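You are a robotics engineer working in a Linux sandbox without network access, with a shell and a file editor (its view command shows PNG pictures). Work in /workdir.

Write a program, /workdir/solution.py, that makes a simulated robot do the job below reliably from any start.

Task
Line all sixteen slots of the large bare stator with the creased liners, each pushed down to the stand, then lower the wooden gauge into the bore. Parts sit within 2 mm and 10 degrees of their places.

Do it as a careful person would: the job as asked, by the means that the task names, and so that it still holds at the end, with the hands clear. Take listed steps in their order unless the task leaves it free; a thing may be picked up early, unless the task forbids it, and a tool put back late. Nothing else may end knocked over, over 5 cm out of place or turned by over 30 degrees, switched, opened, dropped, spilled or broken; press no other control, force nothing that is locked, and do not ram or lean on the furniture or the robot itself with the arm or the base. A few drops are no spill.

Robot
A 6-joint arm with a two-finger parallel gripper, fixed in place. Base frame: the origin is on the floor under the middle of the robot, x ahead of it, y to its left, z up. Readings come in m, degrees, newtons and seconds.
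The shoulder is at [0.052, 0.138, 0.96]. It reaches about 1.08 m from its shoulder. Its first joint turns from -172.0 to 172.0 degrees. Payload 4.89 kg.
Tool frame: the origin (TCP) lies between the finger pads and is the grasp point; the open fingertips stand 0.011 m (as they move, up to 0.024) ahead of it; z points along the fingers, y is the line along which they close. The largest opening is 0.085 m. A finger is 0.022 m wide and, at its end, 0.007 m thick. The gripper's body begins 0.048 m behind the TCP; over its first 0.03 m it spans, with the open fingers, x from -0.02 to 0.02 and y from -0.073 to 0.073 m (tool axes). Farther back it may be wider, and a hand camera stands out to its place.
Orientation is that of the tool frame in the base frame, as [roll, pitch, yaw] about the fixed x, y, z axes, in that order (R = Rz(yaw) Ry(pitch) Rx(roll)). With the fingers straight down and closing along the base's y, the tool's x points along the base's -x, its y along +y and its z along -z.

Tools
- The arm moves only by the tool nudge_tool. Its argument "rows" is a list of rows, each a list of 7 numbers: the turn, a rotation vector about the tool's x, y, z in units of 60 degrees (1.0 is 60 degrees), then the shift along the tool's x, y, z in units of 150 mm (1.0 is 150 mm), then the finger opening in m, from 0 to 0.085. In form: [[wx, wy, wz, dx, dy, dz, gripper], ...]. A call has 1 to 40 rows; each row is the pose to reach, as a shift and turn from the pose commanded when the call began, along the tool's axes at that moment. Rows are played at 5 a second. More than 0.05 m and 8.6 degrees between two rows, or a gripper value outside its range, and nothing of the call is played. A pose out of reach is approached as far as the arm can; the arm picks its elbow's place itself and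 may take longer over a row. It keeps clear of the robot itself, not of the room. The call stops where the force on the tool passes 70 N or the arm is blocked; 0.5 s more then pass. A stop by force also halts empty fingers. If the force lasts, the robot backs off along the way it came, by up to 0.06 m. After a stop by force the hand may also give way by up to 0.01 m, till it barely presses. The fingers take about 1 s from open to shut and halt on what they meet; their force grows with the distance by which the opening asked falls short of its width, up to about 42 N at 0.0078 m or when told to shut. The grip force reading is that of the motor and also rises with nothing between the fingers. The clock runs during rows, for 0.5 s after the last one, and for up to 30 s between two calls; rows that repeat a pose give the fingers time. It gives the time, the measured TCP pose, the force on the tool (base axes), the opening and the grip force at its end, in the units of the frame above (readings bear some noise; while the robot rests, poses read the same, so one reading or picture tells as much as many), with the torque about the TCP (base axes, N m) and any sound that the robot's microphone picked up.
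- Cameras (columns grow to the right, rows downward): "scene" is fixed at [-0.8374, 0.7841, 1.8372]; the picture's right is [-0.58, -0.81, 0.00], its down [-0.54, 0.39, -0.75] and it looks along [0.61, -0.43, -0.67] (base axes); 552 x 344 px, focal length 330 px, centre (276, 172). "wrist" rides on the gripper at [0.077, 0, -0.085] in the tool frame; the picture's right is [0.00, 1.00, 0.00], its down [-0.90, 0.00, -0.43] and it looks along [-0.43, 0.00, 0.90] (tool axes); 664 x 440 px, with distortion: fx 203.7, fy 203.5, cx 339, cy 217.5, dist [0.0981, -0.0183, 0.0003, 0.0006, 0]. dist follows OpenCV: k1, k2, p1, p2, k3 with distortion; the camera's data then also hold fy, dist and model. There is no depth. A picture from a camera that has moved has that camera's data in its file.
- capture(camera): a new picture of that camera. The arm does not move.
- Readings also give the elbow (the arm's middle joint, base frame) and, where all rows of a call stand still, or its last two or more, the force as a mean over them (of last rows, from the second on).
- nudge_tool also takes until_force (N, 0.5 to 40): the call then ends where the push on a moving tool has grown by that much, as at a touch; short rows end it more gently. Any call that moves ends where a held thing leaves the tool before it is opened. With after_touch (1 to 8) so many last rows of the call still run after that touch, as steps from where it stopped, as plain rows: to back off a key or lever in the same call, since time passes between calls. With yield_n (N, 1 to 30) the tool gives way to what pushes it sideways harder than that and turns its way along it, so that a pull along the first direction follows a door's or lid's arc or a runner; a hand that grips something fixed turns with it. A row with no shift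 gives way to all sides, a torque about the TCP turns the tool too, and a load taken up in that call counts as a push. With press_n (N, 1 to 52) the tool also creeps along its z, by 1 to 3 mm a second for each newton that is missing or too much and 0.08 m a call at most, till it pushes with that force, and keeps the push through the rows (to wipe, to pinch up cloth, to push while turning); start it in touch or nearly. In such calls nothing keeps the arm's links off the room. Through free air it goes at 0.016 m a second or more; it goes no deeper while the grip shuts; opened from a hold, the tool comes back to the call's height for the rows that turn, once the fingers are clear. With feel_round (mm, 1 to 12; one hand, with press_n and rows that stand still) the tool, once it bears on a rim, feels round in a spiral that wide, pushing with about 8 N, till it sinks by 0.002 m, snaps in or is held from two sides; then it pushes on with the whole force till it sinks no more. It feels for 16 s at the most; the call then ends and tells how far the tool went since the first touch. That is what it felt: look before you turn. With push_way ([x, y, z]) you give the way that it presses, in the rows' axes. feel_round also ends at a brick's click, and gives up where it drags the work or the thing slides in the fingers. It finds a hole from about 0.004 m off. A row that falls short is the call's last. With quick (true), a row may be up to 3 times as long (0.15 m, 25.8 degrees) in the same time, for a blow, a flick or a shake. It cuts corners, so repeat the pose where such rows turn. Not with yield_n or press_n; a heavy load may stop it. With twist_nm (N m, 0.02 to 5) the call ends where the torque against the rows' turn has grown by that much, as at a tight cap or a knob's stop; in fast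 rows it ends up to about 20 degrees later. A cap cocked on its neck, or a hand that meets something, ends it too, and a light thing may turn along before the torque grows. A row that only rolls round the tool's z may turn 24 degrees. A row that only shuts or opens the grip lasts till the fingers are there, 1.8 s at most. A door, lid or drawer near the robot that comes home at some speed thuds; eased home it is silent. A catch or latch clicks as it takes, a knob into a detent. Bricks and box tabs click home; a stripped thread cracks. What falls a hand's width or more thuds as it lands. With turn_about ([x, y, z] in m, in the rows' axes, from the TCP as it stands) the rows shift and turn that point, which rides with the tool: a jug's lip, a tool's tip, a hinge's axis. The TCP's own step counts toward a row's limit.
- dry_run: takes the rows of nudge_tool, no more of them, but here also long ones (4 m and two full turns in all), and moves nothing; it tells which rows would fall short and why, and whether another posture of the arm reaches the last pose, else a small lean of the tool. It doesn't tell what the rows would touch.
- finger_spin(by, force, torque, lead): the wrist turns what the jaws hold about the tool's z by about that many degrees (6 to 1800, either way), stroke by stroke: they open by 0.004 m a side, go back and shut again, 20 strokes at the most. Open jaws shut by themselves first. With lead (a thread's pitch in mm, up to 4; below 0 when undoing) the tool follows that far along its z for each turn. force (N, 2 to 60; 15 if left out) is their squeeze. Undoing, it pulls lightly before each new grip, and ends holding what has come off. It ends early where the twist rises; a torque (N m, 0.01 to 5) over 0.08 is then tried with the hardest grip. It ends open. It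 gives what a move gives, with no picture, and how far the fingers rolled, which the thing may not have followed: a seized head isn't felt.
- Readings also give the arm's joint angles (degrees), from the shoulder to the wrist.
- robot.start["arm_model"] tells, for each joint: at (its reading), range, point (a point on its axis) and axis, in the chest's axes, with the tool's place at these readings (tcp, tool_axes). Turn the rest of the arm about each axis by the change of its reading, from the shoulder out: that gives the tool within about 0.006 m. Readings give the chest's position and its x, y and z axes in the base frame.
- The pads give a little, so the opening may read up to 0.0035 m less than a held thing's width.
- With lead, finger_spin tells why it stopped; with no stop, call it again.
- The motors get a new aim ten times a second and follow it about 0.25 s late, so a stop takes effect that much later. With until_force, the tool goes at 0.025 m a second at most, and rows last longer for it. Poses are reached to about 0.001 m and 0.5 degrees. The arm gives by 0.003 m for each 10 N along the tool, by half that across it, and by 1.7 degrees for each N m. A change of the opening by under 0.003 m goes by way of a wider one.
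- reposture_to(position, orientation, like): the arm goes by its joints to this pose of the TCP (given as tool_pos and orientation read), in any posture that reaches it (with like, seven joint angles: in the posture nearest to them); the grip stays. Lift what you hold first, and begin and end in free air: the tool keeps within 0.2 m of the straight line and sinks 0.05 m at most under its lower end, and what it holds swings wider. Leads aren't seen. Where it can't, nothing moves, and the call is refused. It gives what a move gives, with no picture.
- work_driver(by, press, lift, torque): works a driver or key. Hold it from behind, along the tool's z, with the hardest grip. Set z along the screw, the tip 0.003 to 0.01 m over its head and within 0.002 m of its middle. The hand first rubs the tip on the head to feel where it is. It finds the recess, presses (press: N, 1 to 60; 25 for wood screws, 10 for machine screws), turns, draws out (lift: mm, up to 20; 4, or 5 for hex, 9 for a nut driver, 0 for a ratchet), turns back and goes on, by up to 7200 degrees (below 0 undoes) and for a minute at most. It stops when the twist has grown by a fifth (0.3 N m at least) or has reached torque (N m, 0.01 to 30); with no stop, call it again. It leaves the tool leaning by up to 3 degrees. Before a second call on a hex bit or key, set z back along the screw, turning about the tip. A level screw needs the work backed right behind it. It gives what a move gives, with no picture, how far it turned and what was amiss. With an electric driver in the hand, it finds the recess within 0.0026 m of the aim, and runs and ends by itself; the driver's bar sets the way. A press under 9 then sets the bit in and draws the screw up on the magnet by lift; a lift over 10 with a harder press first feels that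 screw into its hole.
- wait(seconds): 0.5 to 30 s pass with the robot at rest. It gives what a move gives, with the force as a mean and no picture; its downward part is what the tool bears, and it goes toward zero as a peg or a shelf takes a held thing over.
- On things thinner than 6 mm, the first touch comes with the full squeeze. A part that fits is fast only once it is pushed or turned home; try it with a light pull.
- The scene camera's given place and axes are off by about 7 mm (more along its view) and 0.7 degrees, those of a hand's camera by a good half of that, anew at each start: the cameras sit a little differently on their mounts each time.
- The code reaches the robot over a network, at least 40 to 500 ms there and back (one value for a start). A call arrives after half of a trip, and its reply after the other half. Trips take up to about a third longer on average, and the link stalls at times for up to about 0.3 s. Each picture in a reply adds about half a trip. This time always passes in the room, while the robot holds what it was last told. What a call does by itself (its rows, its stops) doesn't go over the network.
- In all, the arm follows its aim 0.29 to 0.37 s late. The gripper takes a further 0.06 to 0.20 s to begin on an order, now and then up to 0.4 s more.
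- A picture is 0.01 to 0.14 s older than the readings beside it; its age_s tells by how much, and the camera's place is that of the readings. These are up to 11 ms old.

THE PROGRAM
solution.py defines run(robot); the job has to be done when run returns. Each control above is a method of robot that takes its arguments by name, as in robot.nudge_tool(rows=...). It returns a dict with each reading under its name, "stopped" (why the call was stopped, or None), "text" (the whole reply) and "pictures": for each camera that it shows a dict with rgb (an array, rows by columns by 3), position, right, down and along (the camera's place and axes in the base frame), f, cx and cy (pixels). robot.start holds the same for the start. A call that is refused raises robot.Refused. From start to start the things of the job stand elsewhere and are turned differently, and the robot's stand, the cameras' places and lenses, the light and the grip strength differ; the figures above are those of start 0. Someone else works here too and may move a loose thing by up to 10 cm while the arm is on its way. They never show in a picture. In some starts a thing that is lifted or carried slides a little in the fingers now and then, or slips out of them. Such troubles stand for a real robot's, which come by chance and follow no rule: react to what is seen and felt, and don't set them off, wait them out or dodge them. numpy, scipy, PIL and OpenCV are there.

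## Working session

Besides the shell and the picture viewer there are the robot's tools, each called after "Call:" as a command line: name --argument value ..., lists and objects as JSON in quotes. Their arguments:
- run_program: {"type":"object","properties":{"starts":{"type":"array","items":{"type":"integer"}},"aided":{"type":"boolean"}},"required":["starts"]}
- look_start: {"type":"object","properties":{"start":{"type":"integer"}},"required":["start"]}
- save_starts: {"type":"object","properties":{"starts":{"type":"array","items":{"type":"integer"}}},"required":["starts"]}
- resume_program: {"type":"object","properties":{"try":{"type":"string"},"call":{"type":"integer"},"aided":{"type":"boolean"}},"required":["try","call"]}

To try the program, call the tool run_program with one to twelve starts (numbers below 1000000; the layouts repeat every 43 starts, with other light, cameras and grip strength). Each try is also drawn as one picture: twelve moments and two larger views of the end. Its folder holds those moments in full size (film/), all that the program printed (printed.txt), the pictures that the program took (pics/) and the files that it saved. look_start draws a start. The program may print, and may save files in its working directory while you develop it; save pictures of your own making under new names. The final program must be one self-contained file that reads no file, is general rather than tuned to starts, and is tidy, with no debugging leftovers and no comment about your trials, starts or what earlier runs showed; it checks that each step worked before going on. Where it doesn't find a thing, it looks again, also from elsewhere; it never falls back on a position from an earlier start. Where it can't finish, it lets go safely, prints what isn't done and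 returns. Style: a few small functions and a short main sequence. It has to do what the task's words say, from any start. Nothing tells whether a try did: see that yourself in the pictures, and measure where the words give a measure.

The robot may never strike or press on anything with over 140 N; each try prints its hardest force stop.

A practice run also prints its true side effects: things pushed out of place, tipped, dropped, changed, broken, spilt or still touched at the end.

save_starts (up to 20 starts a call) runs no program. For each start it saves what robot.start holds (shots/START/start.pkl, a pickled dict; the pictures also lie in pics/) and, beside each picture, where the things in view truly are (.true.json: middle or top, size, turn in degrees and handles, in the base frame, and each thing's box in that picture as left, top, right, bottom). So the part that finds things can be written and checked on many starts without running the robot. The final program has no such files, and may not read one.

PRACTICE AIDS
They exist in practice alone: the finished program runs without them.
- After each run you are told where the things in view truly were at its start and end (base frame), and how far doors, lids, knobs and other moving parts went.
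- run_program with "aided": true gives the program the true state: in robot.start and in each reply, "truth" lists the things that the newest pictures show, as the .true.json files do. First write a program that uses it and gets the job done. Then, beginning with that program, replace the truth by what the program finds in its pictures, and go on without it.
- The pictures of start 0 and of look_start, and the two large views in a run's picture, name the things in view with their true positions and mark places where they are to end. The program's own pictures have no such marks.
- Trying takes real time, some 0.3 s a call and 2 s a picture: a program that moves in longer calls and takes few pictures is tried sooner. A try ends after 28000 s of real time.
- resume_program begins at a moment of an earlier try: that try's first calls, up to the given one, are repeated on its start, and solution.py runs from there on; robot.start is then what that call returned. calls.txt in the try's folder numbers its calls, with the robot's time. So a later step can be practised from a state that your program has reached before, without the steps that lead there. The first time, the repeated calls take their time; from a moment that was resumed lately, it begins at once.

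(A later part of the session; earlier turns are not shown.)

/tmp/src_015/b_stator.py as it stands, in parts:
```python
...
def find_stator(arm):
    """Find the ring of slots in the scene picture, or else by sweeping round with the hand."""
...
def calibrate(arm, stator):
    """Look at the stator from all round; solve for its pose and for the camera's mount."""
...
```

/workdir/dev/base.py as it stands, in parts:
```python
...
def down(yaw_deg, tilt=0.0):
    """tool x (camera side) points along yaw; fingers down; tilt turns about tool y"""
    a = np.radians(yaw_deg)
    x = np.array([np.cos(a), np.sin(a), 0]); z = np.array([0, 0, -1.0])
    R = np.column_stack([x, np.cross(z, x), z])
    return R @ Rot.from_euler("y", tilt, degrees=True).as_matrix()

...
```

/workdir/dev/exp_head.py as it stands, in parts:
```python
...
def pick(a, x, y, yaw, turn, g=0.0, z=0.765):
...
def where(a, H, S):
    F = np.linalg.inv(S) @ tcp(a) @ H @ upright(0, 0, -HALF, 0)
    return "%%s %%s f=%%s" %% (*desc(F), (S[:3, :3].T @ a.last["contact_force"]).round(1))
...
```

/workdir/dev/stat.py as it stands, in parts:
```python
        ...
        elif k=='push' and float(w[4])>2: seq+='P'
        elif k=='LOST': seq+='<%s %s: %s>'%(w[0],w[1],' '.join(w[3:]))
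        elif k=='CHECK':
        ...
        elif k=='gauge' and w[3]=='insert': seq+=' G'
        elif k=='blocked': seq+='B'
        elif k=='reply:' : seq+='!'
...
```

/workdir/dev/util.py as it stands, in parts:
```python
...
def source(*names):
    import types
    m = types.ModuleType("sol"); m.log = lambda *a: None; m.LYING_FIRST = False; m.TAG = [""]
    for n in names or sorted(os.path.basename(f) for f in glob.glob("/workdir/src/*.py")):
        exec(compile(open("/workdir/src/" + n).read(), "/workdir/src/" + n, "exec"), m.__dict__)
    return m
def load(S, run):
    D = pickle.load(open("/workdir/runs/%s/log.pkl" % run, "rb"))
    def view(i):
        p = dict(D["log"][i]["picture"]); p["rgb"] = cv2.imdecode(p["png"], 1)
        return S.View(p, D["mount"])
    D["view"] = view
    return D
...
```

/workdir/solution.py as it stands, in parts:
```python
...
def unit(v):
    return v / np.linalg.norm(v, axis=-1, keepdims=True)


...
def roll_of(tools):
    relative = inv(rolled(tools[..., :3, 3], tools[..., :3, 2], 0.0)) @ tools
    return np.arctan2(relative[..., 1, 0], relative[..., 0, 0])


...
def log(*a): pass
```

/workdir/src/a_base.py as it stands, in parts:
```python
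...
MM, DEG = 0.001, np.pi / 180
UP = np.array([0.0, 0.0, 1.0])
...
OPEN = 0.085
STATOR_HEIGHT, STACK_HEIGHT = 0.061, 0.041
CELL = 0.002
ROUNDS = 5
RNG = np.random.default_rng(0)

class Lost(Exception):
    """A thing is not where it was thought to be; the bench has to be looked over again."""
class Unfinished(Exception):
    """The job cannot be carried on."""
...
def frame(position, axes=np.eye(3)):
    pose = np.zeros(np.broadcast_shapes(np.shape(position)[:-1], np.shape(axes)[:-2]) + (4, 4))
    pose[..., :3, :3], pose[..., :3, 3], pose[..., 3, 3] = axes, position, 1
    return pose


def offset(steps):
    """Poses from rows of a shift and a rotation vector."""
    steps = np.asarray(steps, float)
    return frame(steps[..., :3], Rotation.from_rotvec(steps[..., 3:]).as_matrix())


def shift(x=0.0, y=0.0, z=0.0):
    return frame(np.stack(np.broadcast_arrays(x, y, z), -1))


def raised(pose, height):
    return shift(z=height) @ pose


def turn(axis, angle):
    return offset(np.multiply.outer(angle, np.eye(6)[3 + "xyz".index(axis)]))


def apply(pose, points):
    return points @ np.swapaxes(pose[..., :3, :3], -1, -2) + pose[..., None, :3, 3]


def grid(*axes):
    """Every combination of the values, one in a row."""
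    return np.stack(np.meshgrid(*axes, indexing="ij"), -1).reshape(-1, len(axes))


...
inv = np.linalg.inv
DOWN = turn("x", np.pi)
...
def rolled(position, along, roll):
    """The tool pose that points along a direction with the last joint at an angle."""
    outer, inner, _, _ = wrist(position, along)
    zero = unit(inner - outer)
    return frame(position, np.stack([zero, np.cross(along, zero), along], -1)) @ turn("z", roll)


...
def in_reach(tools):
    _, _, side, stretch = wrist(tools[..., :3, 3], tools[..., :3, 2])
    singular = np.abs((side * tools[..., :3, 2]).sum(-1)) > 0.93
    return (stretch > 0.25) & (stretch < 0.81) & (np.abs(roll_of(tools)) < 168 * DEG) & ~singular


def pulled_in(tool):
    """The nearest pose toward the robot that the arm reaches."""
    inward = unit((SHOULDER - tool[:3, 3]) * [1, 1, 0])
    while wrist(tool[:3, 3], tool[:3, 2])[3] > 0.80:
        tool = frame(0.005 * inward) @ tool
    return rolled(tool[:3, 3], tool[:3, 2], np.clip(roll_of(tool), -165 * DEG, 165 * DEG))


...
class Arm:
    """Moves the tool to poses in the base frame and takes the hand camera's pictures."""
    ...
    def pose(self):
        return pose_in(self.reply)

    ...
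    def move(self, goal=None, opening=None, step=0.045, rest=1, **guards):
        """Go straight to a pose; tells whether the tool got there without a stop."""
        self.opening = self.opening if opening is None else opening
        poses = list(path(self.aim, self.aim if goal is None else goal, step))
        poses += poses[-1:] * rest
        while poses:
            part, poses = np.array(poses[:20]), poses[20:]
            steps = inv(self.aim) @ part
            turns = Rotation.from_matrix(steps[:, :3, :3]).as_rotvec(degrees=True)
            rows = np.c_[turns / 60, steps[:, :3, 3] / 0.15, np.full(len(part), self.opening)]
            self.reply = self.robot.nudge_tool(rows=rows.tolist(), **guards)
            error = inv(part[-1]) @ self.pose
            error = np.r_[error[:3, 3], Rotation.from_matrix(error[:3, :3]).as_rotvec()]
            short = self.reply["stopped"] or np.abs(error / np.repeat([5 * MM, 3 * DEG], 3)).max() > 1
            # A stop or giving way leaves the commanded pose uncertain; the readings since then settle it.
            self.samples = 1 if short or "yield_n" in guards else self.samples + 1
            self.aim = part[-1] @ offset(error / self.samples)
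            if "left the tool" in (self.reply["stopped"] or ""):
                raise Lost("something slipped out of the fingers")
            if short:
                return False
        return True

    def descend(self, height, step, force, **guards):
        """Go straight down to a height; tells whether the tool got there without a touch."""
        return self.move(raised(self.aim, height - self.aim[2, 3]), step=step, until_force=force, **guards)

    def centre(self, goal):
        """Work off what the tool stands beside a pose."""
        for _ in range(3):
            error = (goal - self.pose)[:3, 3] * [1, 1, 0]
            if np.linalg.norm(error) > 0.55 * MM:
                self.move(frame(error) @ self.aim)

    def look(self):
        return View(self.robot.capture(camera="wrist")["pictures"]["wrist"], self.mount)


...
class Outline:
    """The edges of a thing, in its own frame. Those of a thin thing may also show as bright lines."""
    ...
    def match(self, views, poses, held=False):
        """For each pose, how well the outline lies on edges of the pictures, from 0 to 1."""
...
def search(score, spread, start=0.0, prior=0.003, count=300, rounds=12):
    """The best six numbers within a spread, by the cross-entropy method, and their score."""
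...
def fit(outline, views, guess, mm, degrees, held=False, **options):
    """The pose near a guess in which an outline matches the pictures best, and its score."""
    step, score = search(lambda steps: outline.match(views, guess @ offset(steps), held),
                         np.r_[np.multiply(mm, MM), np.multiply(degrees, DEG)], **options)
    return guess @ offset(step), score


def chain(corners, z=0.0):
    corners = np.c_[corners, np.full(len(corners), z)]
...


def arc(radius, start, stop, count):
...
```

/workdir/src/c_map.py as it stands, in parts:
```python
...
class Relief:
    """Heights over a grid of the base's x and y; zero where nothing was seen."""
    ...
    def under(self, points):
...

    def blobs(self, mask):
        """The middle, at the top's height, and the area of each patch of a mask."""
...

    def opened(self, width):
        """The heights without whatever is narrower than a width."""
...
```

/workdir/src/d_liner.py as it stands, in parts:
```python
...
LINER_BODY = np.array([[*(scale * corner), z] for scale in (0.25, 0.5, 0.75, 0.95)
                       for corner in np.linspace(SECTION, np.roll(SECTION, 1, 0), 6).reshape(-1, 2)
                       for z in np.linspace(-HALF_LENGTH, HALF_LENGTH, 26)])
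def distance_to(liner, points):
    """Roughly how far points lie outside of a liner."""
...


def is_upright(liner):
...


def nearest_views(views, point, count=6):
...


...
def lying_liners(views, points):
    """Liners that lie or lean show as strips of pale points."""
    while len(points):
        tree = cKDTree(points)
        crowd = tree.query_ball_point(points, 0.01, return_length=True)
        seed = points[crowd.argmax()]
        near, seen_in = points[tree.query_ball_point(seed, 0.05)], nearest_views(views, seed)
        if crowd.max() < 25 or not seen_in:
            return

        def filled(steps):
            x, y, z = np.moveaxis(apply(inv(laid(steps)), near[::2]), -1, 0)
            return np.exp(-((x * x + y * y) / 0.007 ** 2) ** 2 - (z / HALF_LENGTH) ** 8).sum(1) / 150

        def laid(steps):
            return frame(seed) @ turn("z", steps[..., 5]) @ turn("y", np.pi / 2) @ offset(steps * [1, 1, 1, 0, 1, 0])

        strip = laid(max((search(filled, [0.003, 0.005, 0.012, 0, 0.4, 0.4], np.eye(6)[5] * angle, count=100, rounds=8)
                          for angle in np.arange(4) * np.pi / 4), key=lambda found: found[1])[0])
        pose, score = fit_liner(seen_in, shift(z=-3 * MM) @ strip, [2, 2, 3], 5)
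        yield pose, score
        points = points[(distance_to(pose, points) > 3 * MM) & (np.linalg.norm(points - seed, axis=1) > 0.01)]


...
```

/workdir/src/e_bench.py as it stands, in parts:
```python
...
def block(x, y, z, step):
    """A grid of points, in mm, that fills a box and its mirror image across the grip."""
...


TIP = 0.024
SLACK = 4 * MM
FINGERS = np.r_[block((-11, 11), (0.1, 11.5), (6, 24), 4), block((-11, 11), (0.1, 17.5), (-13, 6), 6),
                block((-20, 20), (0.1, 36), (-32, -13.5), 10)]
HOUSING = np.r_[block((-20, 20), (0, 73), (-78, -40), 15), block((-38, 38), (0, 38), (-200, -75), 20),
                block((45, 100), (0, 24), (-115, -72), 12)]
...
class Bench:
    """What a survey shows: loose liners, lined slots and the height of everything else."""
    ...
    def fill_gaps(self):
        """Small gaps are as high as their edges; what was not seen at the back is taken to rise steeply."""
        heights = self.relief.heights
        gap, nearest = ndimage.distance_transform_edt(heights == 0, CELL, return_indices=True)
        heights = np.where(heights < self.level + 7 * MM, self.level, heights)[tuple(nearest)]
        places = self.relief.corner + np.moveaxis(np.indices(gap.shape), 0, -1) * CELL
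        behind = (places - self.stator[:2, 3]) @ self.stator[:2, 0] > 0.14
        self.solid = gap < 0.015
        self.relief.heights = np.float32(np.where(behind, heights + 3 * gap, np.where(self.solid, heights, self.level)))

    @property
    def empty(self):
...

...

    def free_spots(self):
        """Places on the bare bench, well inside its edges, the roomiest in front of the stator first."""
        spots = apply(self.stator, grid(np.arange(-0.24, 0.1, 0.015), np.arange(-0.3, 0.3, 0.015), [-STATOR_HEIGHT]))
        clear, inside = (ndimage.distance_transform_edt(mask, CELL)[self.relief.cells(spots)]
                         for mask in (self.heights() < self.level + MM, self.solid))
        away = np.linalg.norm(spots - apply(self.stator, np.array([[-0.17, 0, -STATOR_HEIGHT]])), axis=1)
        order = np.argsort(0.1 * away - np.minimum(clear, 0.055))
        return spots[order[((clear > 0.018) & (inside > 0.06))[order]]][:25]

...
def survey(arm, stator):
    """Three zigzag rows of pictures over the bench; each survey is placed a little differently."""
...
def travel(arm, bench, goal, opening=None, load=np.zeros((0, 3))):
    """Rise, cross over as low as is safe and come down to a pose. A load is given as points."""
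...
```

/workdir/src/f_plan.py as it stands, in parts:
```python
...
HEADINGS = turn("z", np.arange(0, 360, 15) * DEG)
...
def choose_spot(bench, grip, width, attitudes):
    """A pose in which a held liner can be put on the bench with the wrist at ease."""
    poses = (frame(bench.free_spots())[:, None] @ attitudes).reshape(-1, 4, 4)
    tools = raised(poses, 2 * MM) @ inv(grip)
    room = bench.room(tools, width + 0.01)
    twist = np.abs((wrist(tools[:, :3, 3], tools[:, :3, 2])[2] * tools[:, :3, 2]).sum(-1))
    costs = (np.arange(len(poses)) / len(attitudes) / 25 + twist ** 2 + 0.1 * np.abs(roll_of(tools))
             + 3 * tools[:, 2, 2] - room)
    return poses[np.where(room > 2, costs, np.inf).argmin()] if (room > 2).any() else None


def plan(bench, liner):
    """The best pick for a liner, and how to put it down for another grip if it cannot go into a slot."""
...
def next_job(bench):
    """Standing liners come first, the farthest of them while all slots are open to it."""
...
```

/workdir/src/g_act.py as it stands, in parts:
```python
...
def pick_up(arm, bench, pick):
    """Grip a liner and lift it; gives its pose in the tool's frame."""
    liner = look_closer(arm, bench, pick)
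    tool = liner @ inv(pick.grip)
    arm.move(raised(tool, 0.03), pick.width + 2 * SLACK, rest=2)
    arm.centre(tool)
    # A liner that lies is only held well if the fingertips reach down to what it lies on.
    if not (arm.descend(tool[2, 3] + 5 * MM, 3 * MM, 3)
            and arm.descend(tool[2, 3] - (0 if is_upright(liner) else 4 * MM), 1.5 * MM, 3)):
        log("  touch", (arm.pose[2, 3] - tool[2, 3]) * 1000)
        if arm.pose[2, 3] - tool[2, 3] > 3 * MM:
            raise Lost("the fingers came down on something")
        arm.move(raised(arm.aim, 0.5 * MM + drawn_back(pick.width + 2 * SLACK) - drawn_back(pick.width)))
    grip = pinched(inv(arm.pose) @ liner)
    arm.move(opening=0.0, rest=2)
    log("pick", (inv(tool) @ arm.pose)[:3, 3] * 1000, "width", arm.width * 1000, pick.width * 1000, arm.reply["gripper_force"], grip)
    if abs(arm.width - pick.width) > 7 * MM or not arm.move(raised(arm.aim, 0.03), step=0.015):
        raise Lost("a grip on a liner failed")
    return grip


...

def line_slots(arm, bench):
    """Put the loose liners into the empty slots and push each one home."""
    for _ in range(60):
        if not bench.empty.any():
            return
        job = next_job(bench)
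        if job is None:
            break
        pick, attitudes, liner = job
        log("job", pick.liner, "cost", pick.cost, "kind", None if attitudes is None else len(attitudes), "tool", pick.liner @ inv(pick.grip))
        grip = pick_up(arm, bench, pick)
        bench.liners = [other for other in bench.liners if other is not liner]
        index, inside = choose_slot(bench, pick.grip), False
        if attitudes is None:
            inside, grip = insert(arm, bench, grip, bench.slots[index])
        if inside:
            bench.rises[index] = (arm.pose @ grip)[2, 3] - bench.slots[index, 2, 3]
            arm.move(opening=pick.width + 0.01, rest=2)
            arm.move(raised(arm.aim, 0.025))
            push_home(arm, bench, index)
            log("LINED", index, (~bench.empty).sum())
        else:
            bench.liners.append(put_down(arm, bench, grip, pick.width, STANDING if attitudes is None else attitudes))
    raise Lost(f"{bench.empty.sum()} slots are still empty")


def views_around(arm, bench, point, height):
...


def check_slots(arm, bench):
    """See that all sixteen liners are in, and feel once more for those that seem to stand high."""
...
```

```bash
cd /workdir && rm -rf /tmp/src_020 && cp -r src /tmp/src_020 && cat > src/h_gauge.py <<'EOF'
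# ---------------------------------------------------------------- gauge

GAUGE_HEIGHT = 0.0745  # the gauge's frame lies on top of its handle
GAUGE = Outline(chain(arc(0.0435, 0, 2 * np.pi, 48), -0.032) + 2 * chain(arc(0.0135, 0, 2 * np.pi, 24), -0.0022), 0.01)
GAUGE_FOOT = np.c_[arc(0.044, 0, 2 * np.pi, 24), np.full(25, -GAUGE_HEIGHT)]


def fit_gauge(views, guess):
    """The gauge near a guess, taken to stand upright unless it clearly leans, and its score."""
    gauge, score = fit(GAUGE, views, guess, [3, 3, 3], [4, 4, 0])
    return fit(GAUGE, views, frame(gauge[:3, 3]), [1.5] * 3, [0] * 3) if gauge[2, 2] > np.cos(4 * DEG) else (gauge, score)


def look_at_gauge(arm, bench, guess):
    gauge, score = fit_gauge(views_around(arm, bench, guess[:3, 3], 0.06), guess)
    log("gauge closer", gauge, score)
    if score < 0.46:
        raise Lost("the gauge is not where it should be")
    return gauge


def find_gauge(bench, seat):
    """The gauge shows as a round plateau on the bench, unless it has been dropped over the bore."""
    plateaus = bench.relief.blobs(np.abs(bench.relief.opened(0.06) - bench.level - 0.05) < 0.011)
    places = [top + 0.029 * UP for top, _ in plateaus] + [seat[:3, 3] + z * UP for z in np.arange(0, 0.051, 0.01)]
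    gauge, score = max((fit_gauge(nearest_views(bench.views, place), frame(place))
                        for place in places if nearest_views(bench.views, place)), key=lambda found: found[1])
    log("gauge", gauge, score)
    if score < 0.42:
        raise Lost("the gauge was not found")
    return gauge


def grip_gauge(arm, bench, gauge):
    """Take the gauge by its handle, leaning out to it where it is far; gives its pose in the tool's frame."""
    upright = rolled(gauge[:3, 3], -gauge[:3, 2], 0.0)
    ways = upright @ shift(z=TIP) @ turn("y", np.arange(0, -25, -8) * DEG) @ shift(z=-TIP)
    tool = ways[in_reach(raised(ways, 0.09)).argmax()]
    travel(arm, bench, raised(tool, 0.035), 0.045)
    arrived = arm.move(tool, step=4 * MM, rest=2, until_force=4)
    grip = inv(arm.pose) @ upright @ DOWN
    arm.move(opening=0.0 if arrived else None, rest=3)
    log("gauge grip", arm.width, grip)
    if not 0.02 < arm.width < 0.031:
        raise Lost("the grip on the gauge failed")
    return shift(y=-grip[1, 3]) @ grip


def gauge_in_hand(arm, grip):
    """See whether the held gauge has slid, and where to."""
    view, tool = arm.look(), arm.pose
    step, score = search(lambda steps: GAUGE.match([view], tool @ offset(steps) @ grip, held=True),
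                         [3 * MM, 0, 3 * MM, 0, 5 * DEG, 0])
    log("gauge in hand", score, step[:3] * 1000, step[4] / DEG)
    if arm.width < 0.02:
        raise Lost("the gauge slipped out of the fingers")
    return offset(step) @ grip if np.linalg.norm(step[:3]) > 2.5 * MM or abs(step[4]) > 2 * DEG else grip


def lower_gauge(arm, bench, grip, seat):
    """Lower the held gauge into the bore, feeling round where it catches; tells whether it went down."""
    for _ in range(3):
        travel(arm, bench, raised(seat, 0.06) @ inv(grip), load=apply(grip, GAUGE_FOOT))
        grip = gauge_in_hand(arm, grip)
        tool = seat @ inv(grip)
        arm.move(raised(tool, 0.055), step=5 * MM)
        arm.centre(tool)
        arm.descend(tool[2, 3] - 5 * MM, 2 * MM, 3)
        for _ in range(2):
            log("  gauge insert", (arm.pose - tool)[:3, 3] * 1000)
            if arm.pose[2, 3] > tool[2, 3] + 2 * MM:
                arm.move(rest=4, press_n=8, feel_round=4)
        if arm.pose[2, 3] < tool[2, 3] + 8 * MM:
            return True
        arm.move(raised(arm.aim, tool[2, 3] + 0.06 - arm.aim[2, 3]), step=5 * MM, yield_n=2)
    return False


def set_gauge(arm, bench):
    """Put the gauge into the bore, down to the stand, and see that it is there."""
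    seat = rolled(bench.stator[:3, 3] + (GAUGE_HEIGHT - STACK_HEIGHT) * UP, -UP, 0.0) @ DOWN
    gauge = find_gauge(bench, seat)
    for _ in range(3):
        gauge = look_at_gauge(arm, bench, gauge)
        if np.linalg.norm((gauge - seat)[:2, 3]) < 5 * MM and gauge[2, 3] < seat[2, 3] + 2 * MM:
            return
        grip = grip_gauge(arm, bench, gauge)
        if not lower_gauge(arm, bench, grip, seat):
            spot = frame(bench.free_spots(0.06)[0] + (GAUGE_HEIGHT + 0.02) * UP, seat[:3, :3])
            travel(arm, bench, spot @ inv(grip), load=apply(grip, GAUGE_FOOT))
            break
        arm.move(opening=0.045, rest=3)
        arm.move(raised(arm.aim, 0.05))
        gauge = seat
    raise Lost("the gauge is not down in the bore")


EOF
cat > src/i_main.py <<'EOF'
# ---------------------------------------------------------------- the job

def let_go(arm):
    """Set down whatever is held, open the fingers and lift the hand clear."""
    if arm.opening == 0 and arm.width > 5 * MM:
        with suppress(Lost):
            arm.descend(arm.aim[2, 3] - 0.15, 3 * MM, 3)
    arm.move(opening=min(OPEN, max(arm.opening, arm.width + 0.01)), rest=2)
    clear = raised(arm.aim, max(0, 0.92 - arm.aim[2, 3]))
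    arm.move(clear if in_reach(clear) else pulled_in(clear), step=0.02)


def persevere(step, arm, bench):
    """Do a step, surveying the bench anew after each trouble for as long as the job gets on."""
    setbacks, fewest = 0, 16
    while True:
        try:
            log("SURVEY", len(bench.liners), (~bench.empty).sum())
            step(arm, bench)
            return bench
        except Lost as trouble:
            log("LOST", trouble)
            setbacks = 1 if bench.empty.sum() < fewest else setbacks + 1
            fewest = min(fewest, bench.empty.sum())
            if setbacks > PATIENCE:
                raise Unfinished(trouble) from None
            print(f"Looking again: {trouble}.")
            let_go(arm)
            bench = Bench(survey(arm, bench.stator), bench.stator)


def run(robot):
    arm, undone = Arm(robot), "the slots are not all lined and the gauge is not in the bore"
    TAG[0] = "cal"
    try:
        stator = calibrate(arm, find_stator(arm))
        KEEP.update(stator=stator, mount=arm.mount); log("stator", stator)
        bench = persevere(line_slots, arm, Bench(survey(arm, stator), stator))
        undone = "the slots are lined, but the gauge is not in the bore"
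        persevere(set_gauge, arm, bench)
        print("All sixteen slots are lined and the gauge is in the bore.")
    except (Unfinished, Lost, robot.Refused) as trouble:
        print(f"Not done: {undone} ({trouble}).")
    let_go(arm)
EOF
python3 - <<'EOF'
import re
def sub(f,a,b,n=1):
    s=open(f).read(); assert s.count(a)>=1,(f,a); open(f,'w').write(s.replace(a,b) if n==0 else s.replace(a,b,n))
sub('src/a_base.py','ROUNDS = 5\n','PATIENCE = 8\n')
sub('src/a_base.py','''            self.samples = 1 if short or "yield_n" in guards else self.samples + 1''','''            self.samples = 1 if short or guards.keys() & {"yield_n", "press_n"} else self.samples + 1''')
# finer fingers
sub('src/e_bench.py','''FINGERS = np.r_[block((-11, 11), (0.1, 11.5), (6, 24), 4), block((-11, 11), (0.1, 17.5), (-13, 6), 6),
                block((-20, 20), (0.1, 36), (-32, -13.5), 10)]
HOUSING = np.r_[block((-20, 20), (0, 73), (-78, -40), 15),''','''SHUT = -2 * SLACK
FINGERS = np.r_[block((-11, 11), (0.1, 11.5), (6, 24), 4), block((-11, 11), (0.1, 17.5), (-13, 4), 6),
                block((-14, 14), (0.1, 26), (-17, -17), 7), block((-20, 20), (0.1, 35), (-22, -22), 7),
                block((-20, 20), (0.1, 42), (-45, -33), 10)]
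HOUSING = np.r_[block((-20, 20), (0, 73), (-78, -48), 15),''')
sub('src/e_bench.py','''        self.solid = gap < 0.015
        self.relief.heights = np.float32(np.where(behind, heights + 3 * gap, np.where(self.solid, heights, self.level)))
''','''        seen = gap < 0.015
        self.inland = ndimage.distance_transform_edt(seen, CELL)
        self.relief.heights = np.float32(np.where(behind, heights + 3 * gap, np.where(seen, heights, self.level)))
''')
sub('src/e_bench.py','''    def free_spots(self):''','''    def free_spots(self, radius=0.018):''')
sub('src/e_bench.py','''        clear, inside = (ndimage.distance_transform_edt(mask, CELL)[self.relief.cells(spots)]
                         for mask in (self.heights() < self.level + MM, self.solid))
''','''        cells = self.relief.cells(spots)
        clear = ndimage.distance_transform_edt(self.heights() < self.level + MM, CELL)[cells]
''')
sub('src/e_bench.py','''((clear > 0.018) & (inside > 0.06))[order]''','''((clear > radius) & (self.inland[cells] > 0.06))[order]''')
sub('src/e_bench.py','''    def free_spots(self, radius=0.018):''','''    def free_spots(self):''')
sub('src/e_bench.py','''clear > radius''','''clear > 0.018''')
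sub('src/h_gauge.py','free_spots(0.06)','free_spots()')
s=open('src/f_plan.py').read().rstrip()+'''


def outlets(bench, liner):
    """Headings in which a liner can slide, the best first: what room it gains there, and after what distance."""
    body, ground = apply(liner, LINER_BODY[::37]), bench.heights(liner, hopeful=True)
    bottom, lengths = body[:, 2].min(), np.arange(0, 0.061, 0.004)
    clear = ndimage.distance_transform_edt(ground < bottom + 5 * MM, CELL)
    cells = bench.relief.cells(body + HEADINGS[:, None, None, :3, 0] * lengths[:, None, None])
    trouble = ((ground[cells] > body[:, 2] + 3 * MM) | (ground[cells] < bottom - 0.025) | (bench.inland[cells] < 0.05)).mean(2)
    free = np.logical_and.accumulate(trouble < trouble[:, :1] + 0.03, 1)
    gains = np.minimum(clear[cells], 0.025).mean(2) * free - 0.02 * lengths
    return sorted(zip(gains.max(1) - gains[:, 0], lengths[gains.argmax(1)], HEADINGS), key=lambda outlet: -outlet[0])


def plan_stroke(bench):
    """A stroke of the shut fingers that gives a liner more room: its first and last tool pose.

    They push from behind. Where they do not fit there they wipe over its top, which takes it half as far.
    """
    back, aside, spin, lean = grid(np.arange(0, 0.046, 0.005), [0, -0.012, 0.012], np.arange(4), np.arange(5)).T
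    leans = turn("z", lean * np.pi / 2) @ turn("y", 0.3 * (lean > 0)) @ turn("z", (spin - lean) * np.pi / 2)
    starts, heights, strokes = shift(-back, aside) @ leans @ DOWN, bench.heights(), []
    for liner in bench.liners:
        for gain, length, heading in outlets(bench, liner)[:12]:
            tips = frame(liner[:3, 3]) @ heading @ starts
            on_top = distance_to(liner, tips[:, :3, 3]) < -2 * MM
            ground = np.where(on_top, heights[bench.relief.cells(tips[:, :3, 3])], apply(liner, LINER_BODY)[:, 2].min())
            tools = raised(tips, ground + 5 * MM - liner[2, 3]) @ shift(z=-TIP)
            way = (length + 6 * MM) * heading[:3, 0]
            room = bench.room(tools, SHUT)
            for share in (0.25, 0.5, 0.75, 1):
                room[room > 1] = np.minimum(room[room > 1], bench.room(frame(share * way) @ tools[room > 1], SHUT, liner))
            merits = (gain * np.where(on_top, 0.4, 1) * np.array([0, 0, 0.5, 0.8, 0.95, 1])[room] * RNG.uniform(0.8, 1, len(tools))
                      * (1 - 8 * back * ~on_top - 25 * abs(aside) - 0.1 * (lean > 0)))
            best = merits.argmax()
            strokes += [(merits[best], raised(tools[best], -0.01 * on_top[best]), way)] * int(merits[best] > 0.3 * MM)
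    return max(strokes, key=lambda stroke: stroke[0])[1:] if strokes else None


'''
open('src/f_plan.py','w').write(s)
sub('src/g_act.py','''def line_slots(arm, bench):
    """Put the loose liners into the empty slots and push each one home."""
    for _ in range(60):
        if not bench.empty.any():
            return
        job = next_job(bench)
        if job is None:
''','''def sweep(arm, bench, tool, way):
    """Set the shut fingers down at a liner and slide them along."""
    travel(arm, bench, raised(tool, 0.06), 0.0)
    arm.centre(tool)
    touched = not arm.descend(tool[2, 3], 2 * MM, 2.5)
    log("sweep", tool, way * 1000, touched, (arm.pose - tool)[2, 3] * 1000)
    if arm.pose[2, 3] < tool[2, 3] + 0.012:
        arm.move(frame(way) @ arm.aim, step=3 * MM, until_force=8, **({"press_n": 4} if touched else {}))
        log("  swept", (arm.pose - tool)[:3, 3] * 1000)
    arm.move(raised(arm.aim, 0.06), step=0.01)


def line_slots(arm, bench):
    """Put the loose liners into the empty slots and push each one home."""
    for _ in range(60):
        if not bench.empty.any():
            return check_slots(arm, bench)
        job = next_job(bench)
        stroke = plan_stroke(bench) if job is None or job[0].cost > RNG.uniform(10, 13) else None
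        if stroke:
            sweep(arm, bench, *stroke)
            raise Lost("a liner had to be pushed into the open")
        if job is None:
''')
sub('src/g_act.py','''    arm.move(raised(tool, 0.03), pick.width + 2 * SLACK, rest=2)
''','''    arm.move(opening=pick.width + 2 * SLACK, rest=2)
''')
sub('src/g_act.py','''    arm.centre(tool)
    # A liner that lies''','''    if arm.move(raised(tool, 0.03), step=5 * MM, until_force=5):
        arm.centre(tool)
    # A liner that lies''')
sub('src/d_liner.py','[0.003, 0.005, 0.012, 0, 0.4, 0.4]','[0.003, 0.005, 0.012, 0, 0.55, 0.4]')
EOF
cat > dev/sim4.py <<'EOF'
from util import *
S=source(); S.TAG=['']; globals().update({k:v for k,v in S.__dict__.items() if not k.startswith('__') and k not in('load','truth','sheet','source')})
def fmt(v): return "<%s z%s x%s>" % ((v[:3, 3] * 1000).round(0), v[:3, 2].round(2), v[:3, 0].round(2))
D=load(S,sys.argv[1]); k=int(sys.argv[2])
idx=[i for i,l in enumerate(D['log']) if l['tag']=='survey'][45*k:45*k+45]; V=[D['view'](i) for i in idx]; st=D['stator']
b=Bench(V,st); Ls=list(b.liners)
for L in Ls:
    if is_upright(L): continue
    b.liners=Ls; p=plan(b,L); print(fmt(inv(st)@L),p and round(p[0].cost,1))
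    print('  outlets',[(round(g*1000,1),round(l*1000),(st[:3,:2].T@h[:3,0]).round(1).tolist()) for g,l,h in outlets(b,L)[:5]])
    b.liners=[L]
    for _ in range(2):
        t=time.time(); s=plan_stroke(b); print('  stroke',s and (fmt(inv(st)@s[0]@shift(z=TIP)),st[:3,:2].T@s[1]*1000),'%.1fs'%(time.time()-t))
EOF
cd dev; python3 sim4.py 018_start2 1; python3 sim4.py 020_start77 2
```

```text
<[-10. 111. -53.] z[ 0.94 -0.35 -0.02] x[-0.31 -0.86  0.4 ]> None
  outlets [(np.float64(10.4), 60, [0.9, 0.5]), (np.float64(10.4), 56, [1.0, 0.3]), (np.float64(9.4), 60, [0.7, 0.7]), (np.float64(5.1), 56, [1.0, -0.0]), (np.float64(3.2), 32, [-1.0, 0.0])]
  stroke ('<[-10. 111. -51.] z[ 0.21 -0.21 -0.96] x[ 0.71  0.71 -0.  ]>', array([46.77, 46.57])) 1.5s
  stroke ('<[-10. 111. -51.] z[ 0.21 -0.21 -0.96] x[ 0.71  0.71 -0.  ]>', array([46.77, 46.57])) 1.5s
<[  28. -231.  -52.] z[ 0.75 -0.66  0.01] x[ 0.31  0.35 -0.88]> None
  outlets [(np.float64(19.3), 40, [-0.0, -1.0]), (np.float64(19.0), 40, [0.3, -1.0]), (np.float64(18.6), 44, [-0.3, -1.0]), (np.float64(18.5), 60, [-0.7, -0.7]), (np.float64(18.5), 52, [-0.5, -0.9])]
  stroke ('<[  28. -231.  -22.] z[ 0.  0. -1.] x[-0.26  0.97  0.  ]>', array([ 11.81, -44.46])) 1.6s
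  stroke ('<[  28. -226.  -24.] z[ 0. -0. -1.] x[0. 1. 0.]>', array([ -0.1, -46. ])) 1.6s
<[-130. -286.  -54.] z[-0.14  0.99 -0.03] x[ 0.99  0.13 -0.06]> 16.1
  outlets [(np.float64(7.2), 28, [0.5, -0.9]), (np.float64(7.1), 32, [0.7, -0.7]), (np.float64(6.9), 40, [0.9, -0.5]), (np.float64(6.6), 44, [0.3, -1.0]), (np.float64(6.5), 56, [1.0, -0.3])]
  stroke ('<[-130. -286.  -54.] z[ 0.  0. -1.] x[-0.71  0.71  0.  ]>', array([ 26.8 , -26.94])) 3.2s
  stroke ('<[-133. -282.  -54.] z[-0.  0. -1.] x[-0.71 -0.71  0.  ]>', array([ 26.8 , -26.94])) 2.7s
```

```bash
cd /workdir && python3 - <<'EOF'
s=open('src/f_plan.py').read()
s=s[:s.index('def outlets')]+'''SLIDES = np.arange(0, 0.061, 0.004)


def room_gained(bench, liner):
    """How much room a liner gains by sliding so far along each heading; none once something is in the way."""
    body, ground = apply(liner, LINER_BODY[::37]), bench.heights(liner, hopeful=True)
    bottom = body[:, 2].min()
    clear = ndimage.distance_transform_edt(ground < bottom + 5 * MM, CELL)
    cells = bench.relief.cells(body + HEADINGS[:, None, None, :3, 0] * SLIDES[:, None, None])
    trouble = (ground[cells] > body[:, 2] + 3 * MM) | (ground[cells] < bottom - 0.025) | (bench.inland[cells] < 0.05)
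    free = np.logical_and.accumulate(trouble.mean(2) < trouble[:, :1].mean(2) + 0.03, 1)
    room = np.minimum(clear[cells], 0.025).mean(2) - 0.02 * SLIDES
    return (room - room[:, :1]) * free


def strokes_for(bench, liner):
    """Strokes of the shut fingers that give a liner more room: merit, first tool pose and shift.

    They push from behind, or else wipe over its top, which takes it along only a little way.
    """
    back, aside, spin, lean = grid(np.arange(0, 0.046, 0.005), [0, -0.012, 0.012], np.arange(4), np.arange(5)).T
    leans = turn("z", lean * np.pi / 2) @ turn("y", 0.3 * (lean > 0)) @ turn("z", (spin - lean) * np.pi / 2)
    body = apply(liner, LINER_BODY)
    shape = Relief(liner[:3, 3], body)
    for heading, gains in zip(HEADINGS, room_gained(bench, liner)):
        tips = frame(liner[:3, 3]) @ heading @ shift(-back, aside) @ leans @ DOWN
        heights = shape.under(tips[:, :3, 3])
        tools = raised(tips, np.maximum(heights, body[:, 2].min()) + 5 * MM - liner[2, 3]) @ shift(z=-TIP)
        for usable, gain, length, sink in ((heights == 0, gains.max(), SLIDES[gains.argmax()] + 6 * MM, 0),
                                           (heights > 0, 0.7 * gains[:5].max(), 0.036, 0.01)):
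            way = length * heading[:3, 0]
            room = np.where(usable & (gain > 0.5 * MM), 5, 0)
            for share in np.linspace(0, 1, 5):
                fits = np.flatnonzero(room)
                if len(fits):
                    moved = frame(share * way) @ tools[fits]
                    room[fits] = np.minimum(room[fits], bench.room(moved, SHUT, liner if share else None))
            merits = (gain * np.array([0, 0.2, 0.6, 0.8, 0.95, 1])[room] * RNG.uniform(0.7, 1, len(tools))
                      * (1 - 3 * back - 25 * abs(aside) - 0.1 * (lean > 0)))
            if merits.max() > 0:
                yield merits.max(), raised(tools[merits.argmax()], -sink), way


def best_stroke(bench):
    strokes = (stroke for liner in bench.liners for stroke in strokes_for(bench, liner))
    return max(strokes, key=lambda stroke: stroke[0], default=[None])[1:]


'''
open('src/f_plan.py','w').write(s)
s=open('src/g_act.py').read().replace('plan_stroke(','best_stroke('); open('src/g_act.py','w').write(s)
s=open('dev/sim4.py').read()
s=s[:s.index("    print('  outlets'")]+'''    t=time.time(); R=sorted(strokes_for(b,L),key=lambda s:-s[0]); print('  %.1fs'%(time.time()-t),len(R))
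    for s in R[:6]: print('  stroke %.1f'%(s[0]*1000),fmt(inv(st)@s[1]@shift(z=TIP)),st[:3,:2].T@s[2]*1000)
'''
open('dev/sim4.py','w').write(s)
EOF
cd dev; python3 sim4.py 018_start2 1; python3 sim4.py 020_start77 2
```

```text
<[-10. 111. -53.] z[ 0.94 -0.35 -0.02] x[-0.31 -0.86  0.4 ]> None
  1.4s 12
  stroke 1.6 <[-10. 111. -51.] z[ 0.  0. -1.] x[-1.  0.  0.]> [-36.     0.07]
  stroke 1.5 <[-49. 100. -55.] z[ 0.08 -0.29 -0.96] x[-0.97 -0.26 -0.  ]> [59.92 15.92]
  stroke 1.4 <[-10. 111. -51.] z[-0.  0. -1.] x[-0.87 -0.5   0.  ]> [31.21 17.94]
  stroke 1.3 <[-10. 111. -51.] z[-0. -0. -1.] x[ 0.26 -0.97  0.  ]> [34.79  9.25]
  stroke 1.2 <[-10. 111. -51.] z[ 0. -0. -1.] x[0.26 0.97 0.  ]> [-34.75   9.39]
  stroke 0.9 <[-55. 111. -55.] z[-0. -0. -1.] x[ 1. -0.  0.]> [62.   -0.13]
<[  28. -231.  -52.] z[ 0.75 -0.66  0.01] x[ 0.31  0.35 -0.88]> None
  2.2s 11
  stroke 3.1 <[  16. -221.  -48.] z[ 0.3  -0.   -0.96] x[-0. -1.  0.]> [ -0.07 -36.  ]
  stroke 2.6 <[  16. -228.  -49.] z[ 0.29 -0.08 -0.96] x[-0.26 -0.97  0.  ]> [ -9.39 -34.75]
  stroke 2.5 <[  11. -215.  -48.] z[ 0.29  0.08 -0.96] x[ 0.26 -0.97  0.  ]> [  9.25 -34.79]
  stroke 2.1 <[  18. -225.  -48.] z[ 0.15  0.26 -0.96] x[0.48 0.83 0.3 ]> [-18.06 -31.14]
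  stroke 2.0 <[  19. -223.  -48.] z[ 0.21  0.21 -0.96] x[0.68 0.67 0.3 ]> [-25.51 -25.4 ]
  stroke 1.6 <[  10. -224.  -51.] z[ 0.26  0.15 -0.96] x[-0.5   0.87 -0.  ]> [ 17.94 -31.21]
<[-130. -286.  -54.] z[-0.14  0.99 -0.03] x[ 0.99  0.13 -0.06]> 16.1
  3.0s 13
  stroke 3.9 <[-135. -277.  -55.] z[ 0.  0. -1.] x[-0.5   0.87  0.  ]> [ 17.91 -31.23]
  stroke 3.8 <[-130. -286.  -54.] z[ 0.  0. -1.] x[-0.71  0.71  0.  ]> [ 25.39 -25.53]
  stroke 3.6 <[-131. -281.  -54.] z[-0. -0. -1.] x[ 0.26 -0.97  0.  ]> [  9.22 -34.8 ]
  stroke 3.0 <[-130. -286.  -54.] z[ 0. -0. -1.] x[0.5  0.86 0.  ]> [ 31.13 -18.09]
  stroke 2.5 <[-130. -286.  -54.] z[-0.3   0.   -0.96] x[-0. -1. -0.]> [ -0.1 -36. ]
  stroke 2.2 <[-135. -285.  -54.] z[ 0. -0. -1.] x[0.26 0.97 0.  ]> [34.75 -9.41]
```

```bash
cd /workdir && sed -i 's/(heights > 0, 0.7 \* gains/(heights > 0, 0.5 * gains/; s/np.array(\[0, 0.2, 0.6, 0.8, 0.95, 1\])/np.array([0, 0.4, 0.7, 0.9, 1, 1])/' src/f_plan.py && cat >> dev/logger.py <<'EOF'
DROPS = [0]
_pick_up = pick_up
def pick_up(arm, bench, pick):
    """Test aid: drop the last few standing liners on their way, to practise the recovery."""
    if DROPS[0] and sum(map(is_upright, bench.liners)) <= DROPS[0]:
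        n, DROPS[0] = DROPS[0], 0
        rng = np.random.default_rng(int(abs(arm.mount[0]) * 1e7))
        for k in range(n):
            job = next_job(bench)
            if not job or job[1] is not None: break
            pick, _, liner = job
            grip = _pick_up(arm, bench, pick)
            bench.liners = [o for o in bench.liners if o is not liner]
            slot = bench.slots[rng.choice(np.flatnonzero(bench.empty))] if k % 2 else bench.slots[rng.integers(16)]
            goal = rolled(slot[:3, 3] + (STACK_HEIGHT + 0.025 + grip[2, 3]) * UP, -UP, roll_of(arm.aim))
            if k % 2:
                travel(arm, bench, frame(rng.normal(0, 0.002, 3)) @ goal @ turn("y", rng.normal(0, 0.08)), load=apply(grip, LINER_BODY[::25])); arm.move(opening=0.04, rest=3)
            else:
                here = arm.aim[:3, 3] * [1, 1, 0] + goal[2, 3] * UP; d = goal[:3, 3] - here; L = np.linalg.norm(d)
                start = frame(-unit(d) * min(L, rng.uniform(0.07, 0.22))) @ raised(goal, 0.005)
                travel(arm, bench, start, load=apply(grip, LINER_BODY[::25])); arm.move(frame(unit(d) * 0.14) @ start, 0.045)
            log("DROPPED", k)
            arm.move(raised(arm.aim, 0.04))
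        raise Lost("injected")
    return _pick_up(arm, bench, pick)
EOF
cat > dev/build.sh <<'EOF'
cd /workdir; cat src/*.py dev/logger.py > solution.py; echo "DROPS[0] = ${1:-0}" >> solution.py; python3 -c "import solution"
EOF
python3 - <<'EOF'
s=open('/workdir/dev/stat.py').read()
s=s.replace("        elif k=='blocked'","        elif k=='sweep': seq+=' SWEEP'+('t' if 'True' in l else '')\n        elif k=='DROPPED': seq+='D'\n        elif k=='blocked'")
s=s.replace("' '.join(w[3:]))","' '.join(w[3:])[:32])")
open('/workdir/dev/stat.py','w').write(s)
EOF
sh dev/build.sh 5
```

```text
(no output)
```

Call:
run_program --starts '[45,47]' --aided true

```text
start 45: the program ran to its end; ended at 3984 s after 2168 calls; force stops 0; side effects: none; picture: runs/025_start45/film.png
truly, at the start (base frame, m): creased slot liner middle [0.213, 0.658, 0.765], turned 55.0 degrees; creased slot liner middle [0.297, 0.631, 0.765], turned 92.0 degrees; creased slot liner middle [0.251, 0.739, 0.765], turned -171.0 degrees; creased slot liner middle [0.25, 0.917, 0.765], turned -26.0 degrees; creased slot liner middle [0.319, 0.822, 0.746], turned 114.0 degrees; creased slot liner middle [0.336, 0.944, 0.765], turned 152.0 degrees; creased slot liner middle [0.606, 0.569, 0.765], turned -151.0 degrees; creased slot liner middle [0.347, 0.598, 0.765], turned 180.0 degrees; creased slot liner middle [0.341, 0.534, 0.75], turned -129.0 degrees; creased slot liner middle [0.304, 0.891, 0.765], turned -37.0 degrees; creased slot liner middle [0.589, 0.607, 0.749], turned 94.0 degrees; creased slot liner middle [0.433, 0.395, 0.765], turned -170.0 degrees; creased slot liner middle [0.25, 0.587, 0.765], turned -76.0 degrees; creased slot liner middle [0.582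, 0.526, 0.765], turned 143.0 degrees; wooden bore gauge middle [0.597, 0.66, 0.777], turned 138.0 degrees; boxed bearing middle [0.61, 0.32, 0.75], turned -41.0 degrees
truly, at the end (base frame, m): creased slot liner middle [0.457, 0.73, 0.785], turned -23.0 degrees; creased slot liner middle [0.427, 0.7, 0.785], turned -68.0 degrees; creased slot liner middle [0.405, 0.808, 0.785], turned 90.0 degrees; creased slot liner middle [0.427, 0.804, 0.785], turned 67.0 degrees; creased slot liner middle [0.405, 0.695, 0.785], turned -91.0 degrees; creased slot liner middle [0.458, 0.773, 0.785], turned 22.0 degrees; creased slot liner middle [0.445, 0.712, 0.785], turned -46.0 degrees; creased slot liner middle [0.445, 0.792, 0.785], turned 44.0 degrees; creased slot liner middle [0.595, 0.604, 0.746], turned 93.0 degrees; creased slot liner middle [0.518, 0.687, 0.746], turned 173.0 degrees; creased slot liner middle [0.462, 0.752, 0.785], turned -1.0 degrees; wooden bore gauge middle [0.597, 0.66, 0.777], turned 138.0 degrees; address label middle [0.695, 0.518, 0.815], turned -45.0 degrees; label feeder middle [0.713, 0.537, 0.777], turned -45.0 degrees; liner rack middle [0.473, 0.553, 0.755], turned -45.0 degrees; boxed capacitor middle [0.529, 0.395, 0.758], turned -41.0 degrees
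Looking again: injected.
Looking again: a liner had to be pushed into the open.
Looking again: a liner had to be pushed into the open.
Looking again: a liner had to be pushed into the open.
Looking again: a liner had to be pushed into the open.
Looking again: a liner had to be pushed into the open.
Looking again: a liner had to be pushed into the open.
Looking again: a liner had to be pushed into the open.
Looking again: a liner had to be pushed into the open.
Looking again: a liner had to be pushed into the open.
Looking again: a liner had to be pushed into the open.
Looking again: a liner had to be pushed into the open.
Looking again: a liner had to be pushed into the open.
Looking again: a liner had to be pushed into the open.
Not done: the slots are not all lined and the gauge is not in the bore (a liner had to be pushed into the open).

start 47: the program ran to its end; ended at 2498 s after 1622 calls; force stops 0; side effects: ln liner3 on the floor; ln liner14 on the floor; picture: runs/025_start47/film.png
truly, at the start (base frame, m): creased slot liner middle [0.363, 0.879, 0.765], turned 152.0 degrees; creased slot liner middle [0.238, 0.78, 0.779], turned 23.0 degrees; creased slot liner middle [0.312, 0.792, 0.779], turned 149.0 degrees; creased slot liner middle [0.278, 0.64, 0.765], turned -32.0 degrees; creased slot liner middle [0.369, 0.812, 0.765], turned 177.0 degrees; creased slot liner middle [0.318, 0.63, 0.765], turned -169.0 degrees; creased slot liner middle [0.41, 0.895, 0.765], turned -31.0 degrees; creased slot liner middle [0.209, 0.714, 0.765], turned 154.0 degrees; creased slot liner middle [0.516, 0.446, 0.765], turned -143.0 degrees; creased slot liner middle [0.345, 0.675, 0.765], turned 82.0 degrees; creased slot liner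 middle [0.334, 0.569, 0.765], turned -130.0 degrees; creased slot liner middle [0.579, 0.81, 0.765], turned 125.0 degrees; creased slot liner middle [0.391, 0.59, 0.765], turned 87.0 degrees; creased slot liner middle [0.572, 0.599, 0.779], turned 141.0 degrees; creased slot liner middle [0.379, 0.51, 0.765], turned 74.0 degrees; creased slot liner middle [0.522, 0.393, 0.765], turned 12.0 degrees
truly, at the end (base frame, m): creased slot liner middle [0.532, 0.751, 0.785], turned 0.0 degrees; creased slot liner middle [0.574, 0.822, 0.746], turned -17.0 degrees; wooden bore gauge middle [0.682, 0.651, 0.777], turned -103.0 degrees; leaflet middle [0.667, 0.917, 0.873], turned -44.0 degrees; large bare stator middle [0.476, 0.752, 0.772], turned -45.0 degrees; liner rack middle [0.536, 0.535, 0.755], turned -52.0 degrees; address label middle [0.766, 0.518, 0.815], turned -45.0 degrees; label feeder middle [0.784, 0.537, 0.777], turned -45.0 degrees; liner rack middle [0.274, 0.812, 0.755], turned -45.0 degrees; boxed capacitor middle [0.6, 0.395, 0.758], turned -41.0 degrees
Looking again: injected.
Looking again: a liner had to be pushed into the open.
Looking again: a liner had to be pushed into the open.
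Looking again: a liner had to be pushed into the open.
Looking again: a liner had to be pushed into the open.
Looking again: a liner had to be pushed into the open.
Looking again: a liner had to be pushed into the open.
Looking again: 3 slots are still empty.
Looking again: a liner had to be pushed into the open.
Looking again: a liner had to be pushed into the open.
Not done: the slots are not all lined and the gauge is not in the bore (a liner had to be pushed into the open).
```

```bash
cd /workdir; python3 dev/stat.py 025
```

```text
025_start45  [S15+0] s4iisiwwwwwisiisp i i i i i i i i DDDDD<c444 p102: injected> [S8+8] ^Ltp i ^Lp i ^Ltp i ^Lp i ^Ltp i SWEEPt<c803 p187: a liner had to be pushed into th> [S3+13] SWEEPt<c905 p232: a liner had to be pushed into th> [S3+13] SWEEPt<c1006 p277: a liner had to be pushed into th> [S3+13] SWEEPt<c1106 p322: a liner had to be pushed into th> [S3+13] SWEEP<c1209 p367: a liner had to be pushed into th> [S3+13] ^Ltp i SWEEPt<c1359 p420: a liner had to be pushed into th> [S2+14] SWEEPt<c1463 p465: a liner had to be pushed into th> [S2+14] SWEEPt<c1567 p510: a liner had to be pushed into th> [S2+14] SWEEPt<c1667 p555: a liner had to be pushed into th> [S2+14] SWEEPt<c1765 p600: a liner had to be pushed into th> [S2+14] SWEEPt<c1865 p645: a liner had to be pushed into th> [S2+14] SWEEPt<c1966 p690: a liner had to be pushed into th> [S2+14] SWEEPt<c2066 p735: a liner had to be pushed into th> [S2+14] SWEEPt<c2166 p780: a liner had to be pushed into th> (c2168 p780 cpu 909)
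025_start47  [S16+0] i i i i i i i i i i i DDDDD<c458 p99: injected> [S3+11] ^Ltp is18wwwwwiPP SWEEP<c625 p153: a liner had to be pushed into th> [S3+11] ^Ltp i ^Lp i SWEEPt<c823 p214: a liner had to be pushed into th> [S1+13] SWEEPt<c925 p259: a liner had to be pushed into th> [S1+13] SWEEP<c1026 p304: a liner had to be pushed into th> [S1+13] SWEEPt<c1127 p349: a liner had to be pushed into th> [S1+13] SWEEPt<c1226 p394: a liner had to be pushed into th> [S1+13]<c1319 p439: 3 slots are still empty> [S1+13] SWEEPt<c1420 p484: a liner had to be pushed into th> [S1+13] SWEEPt<c1520 p529: a liner had to be pushed into th> [S1+13] SWEEP<c1620 p574: a liner had to be pushed into th> (c1622 p574 cpu 608)
```

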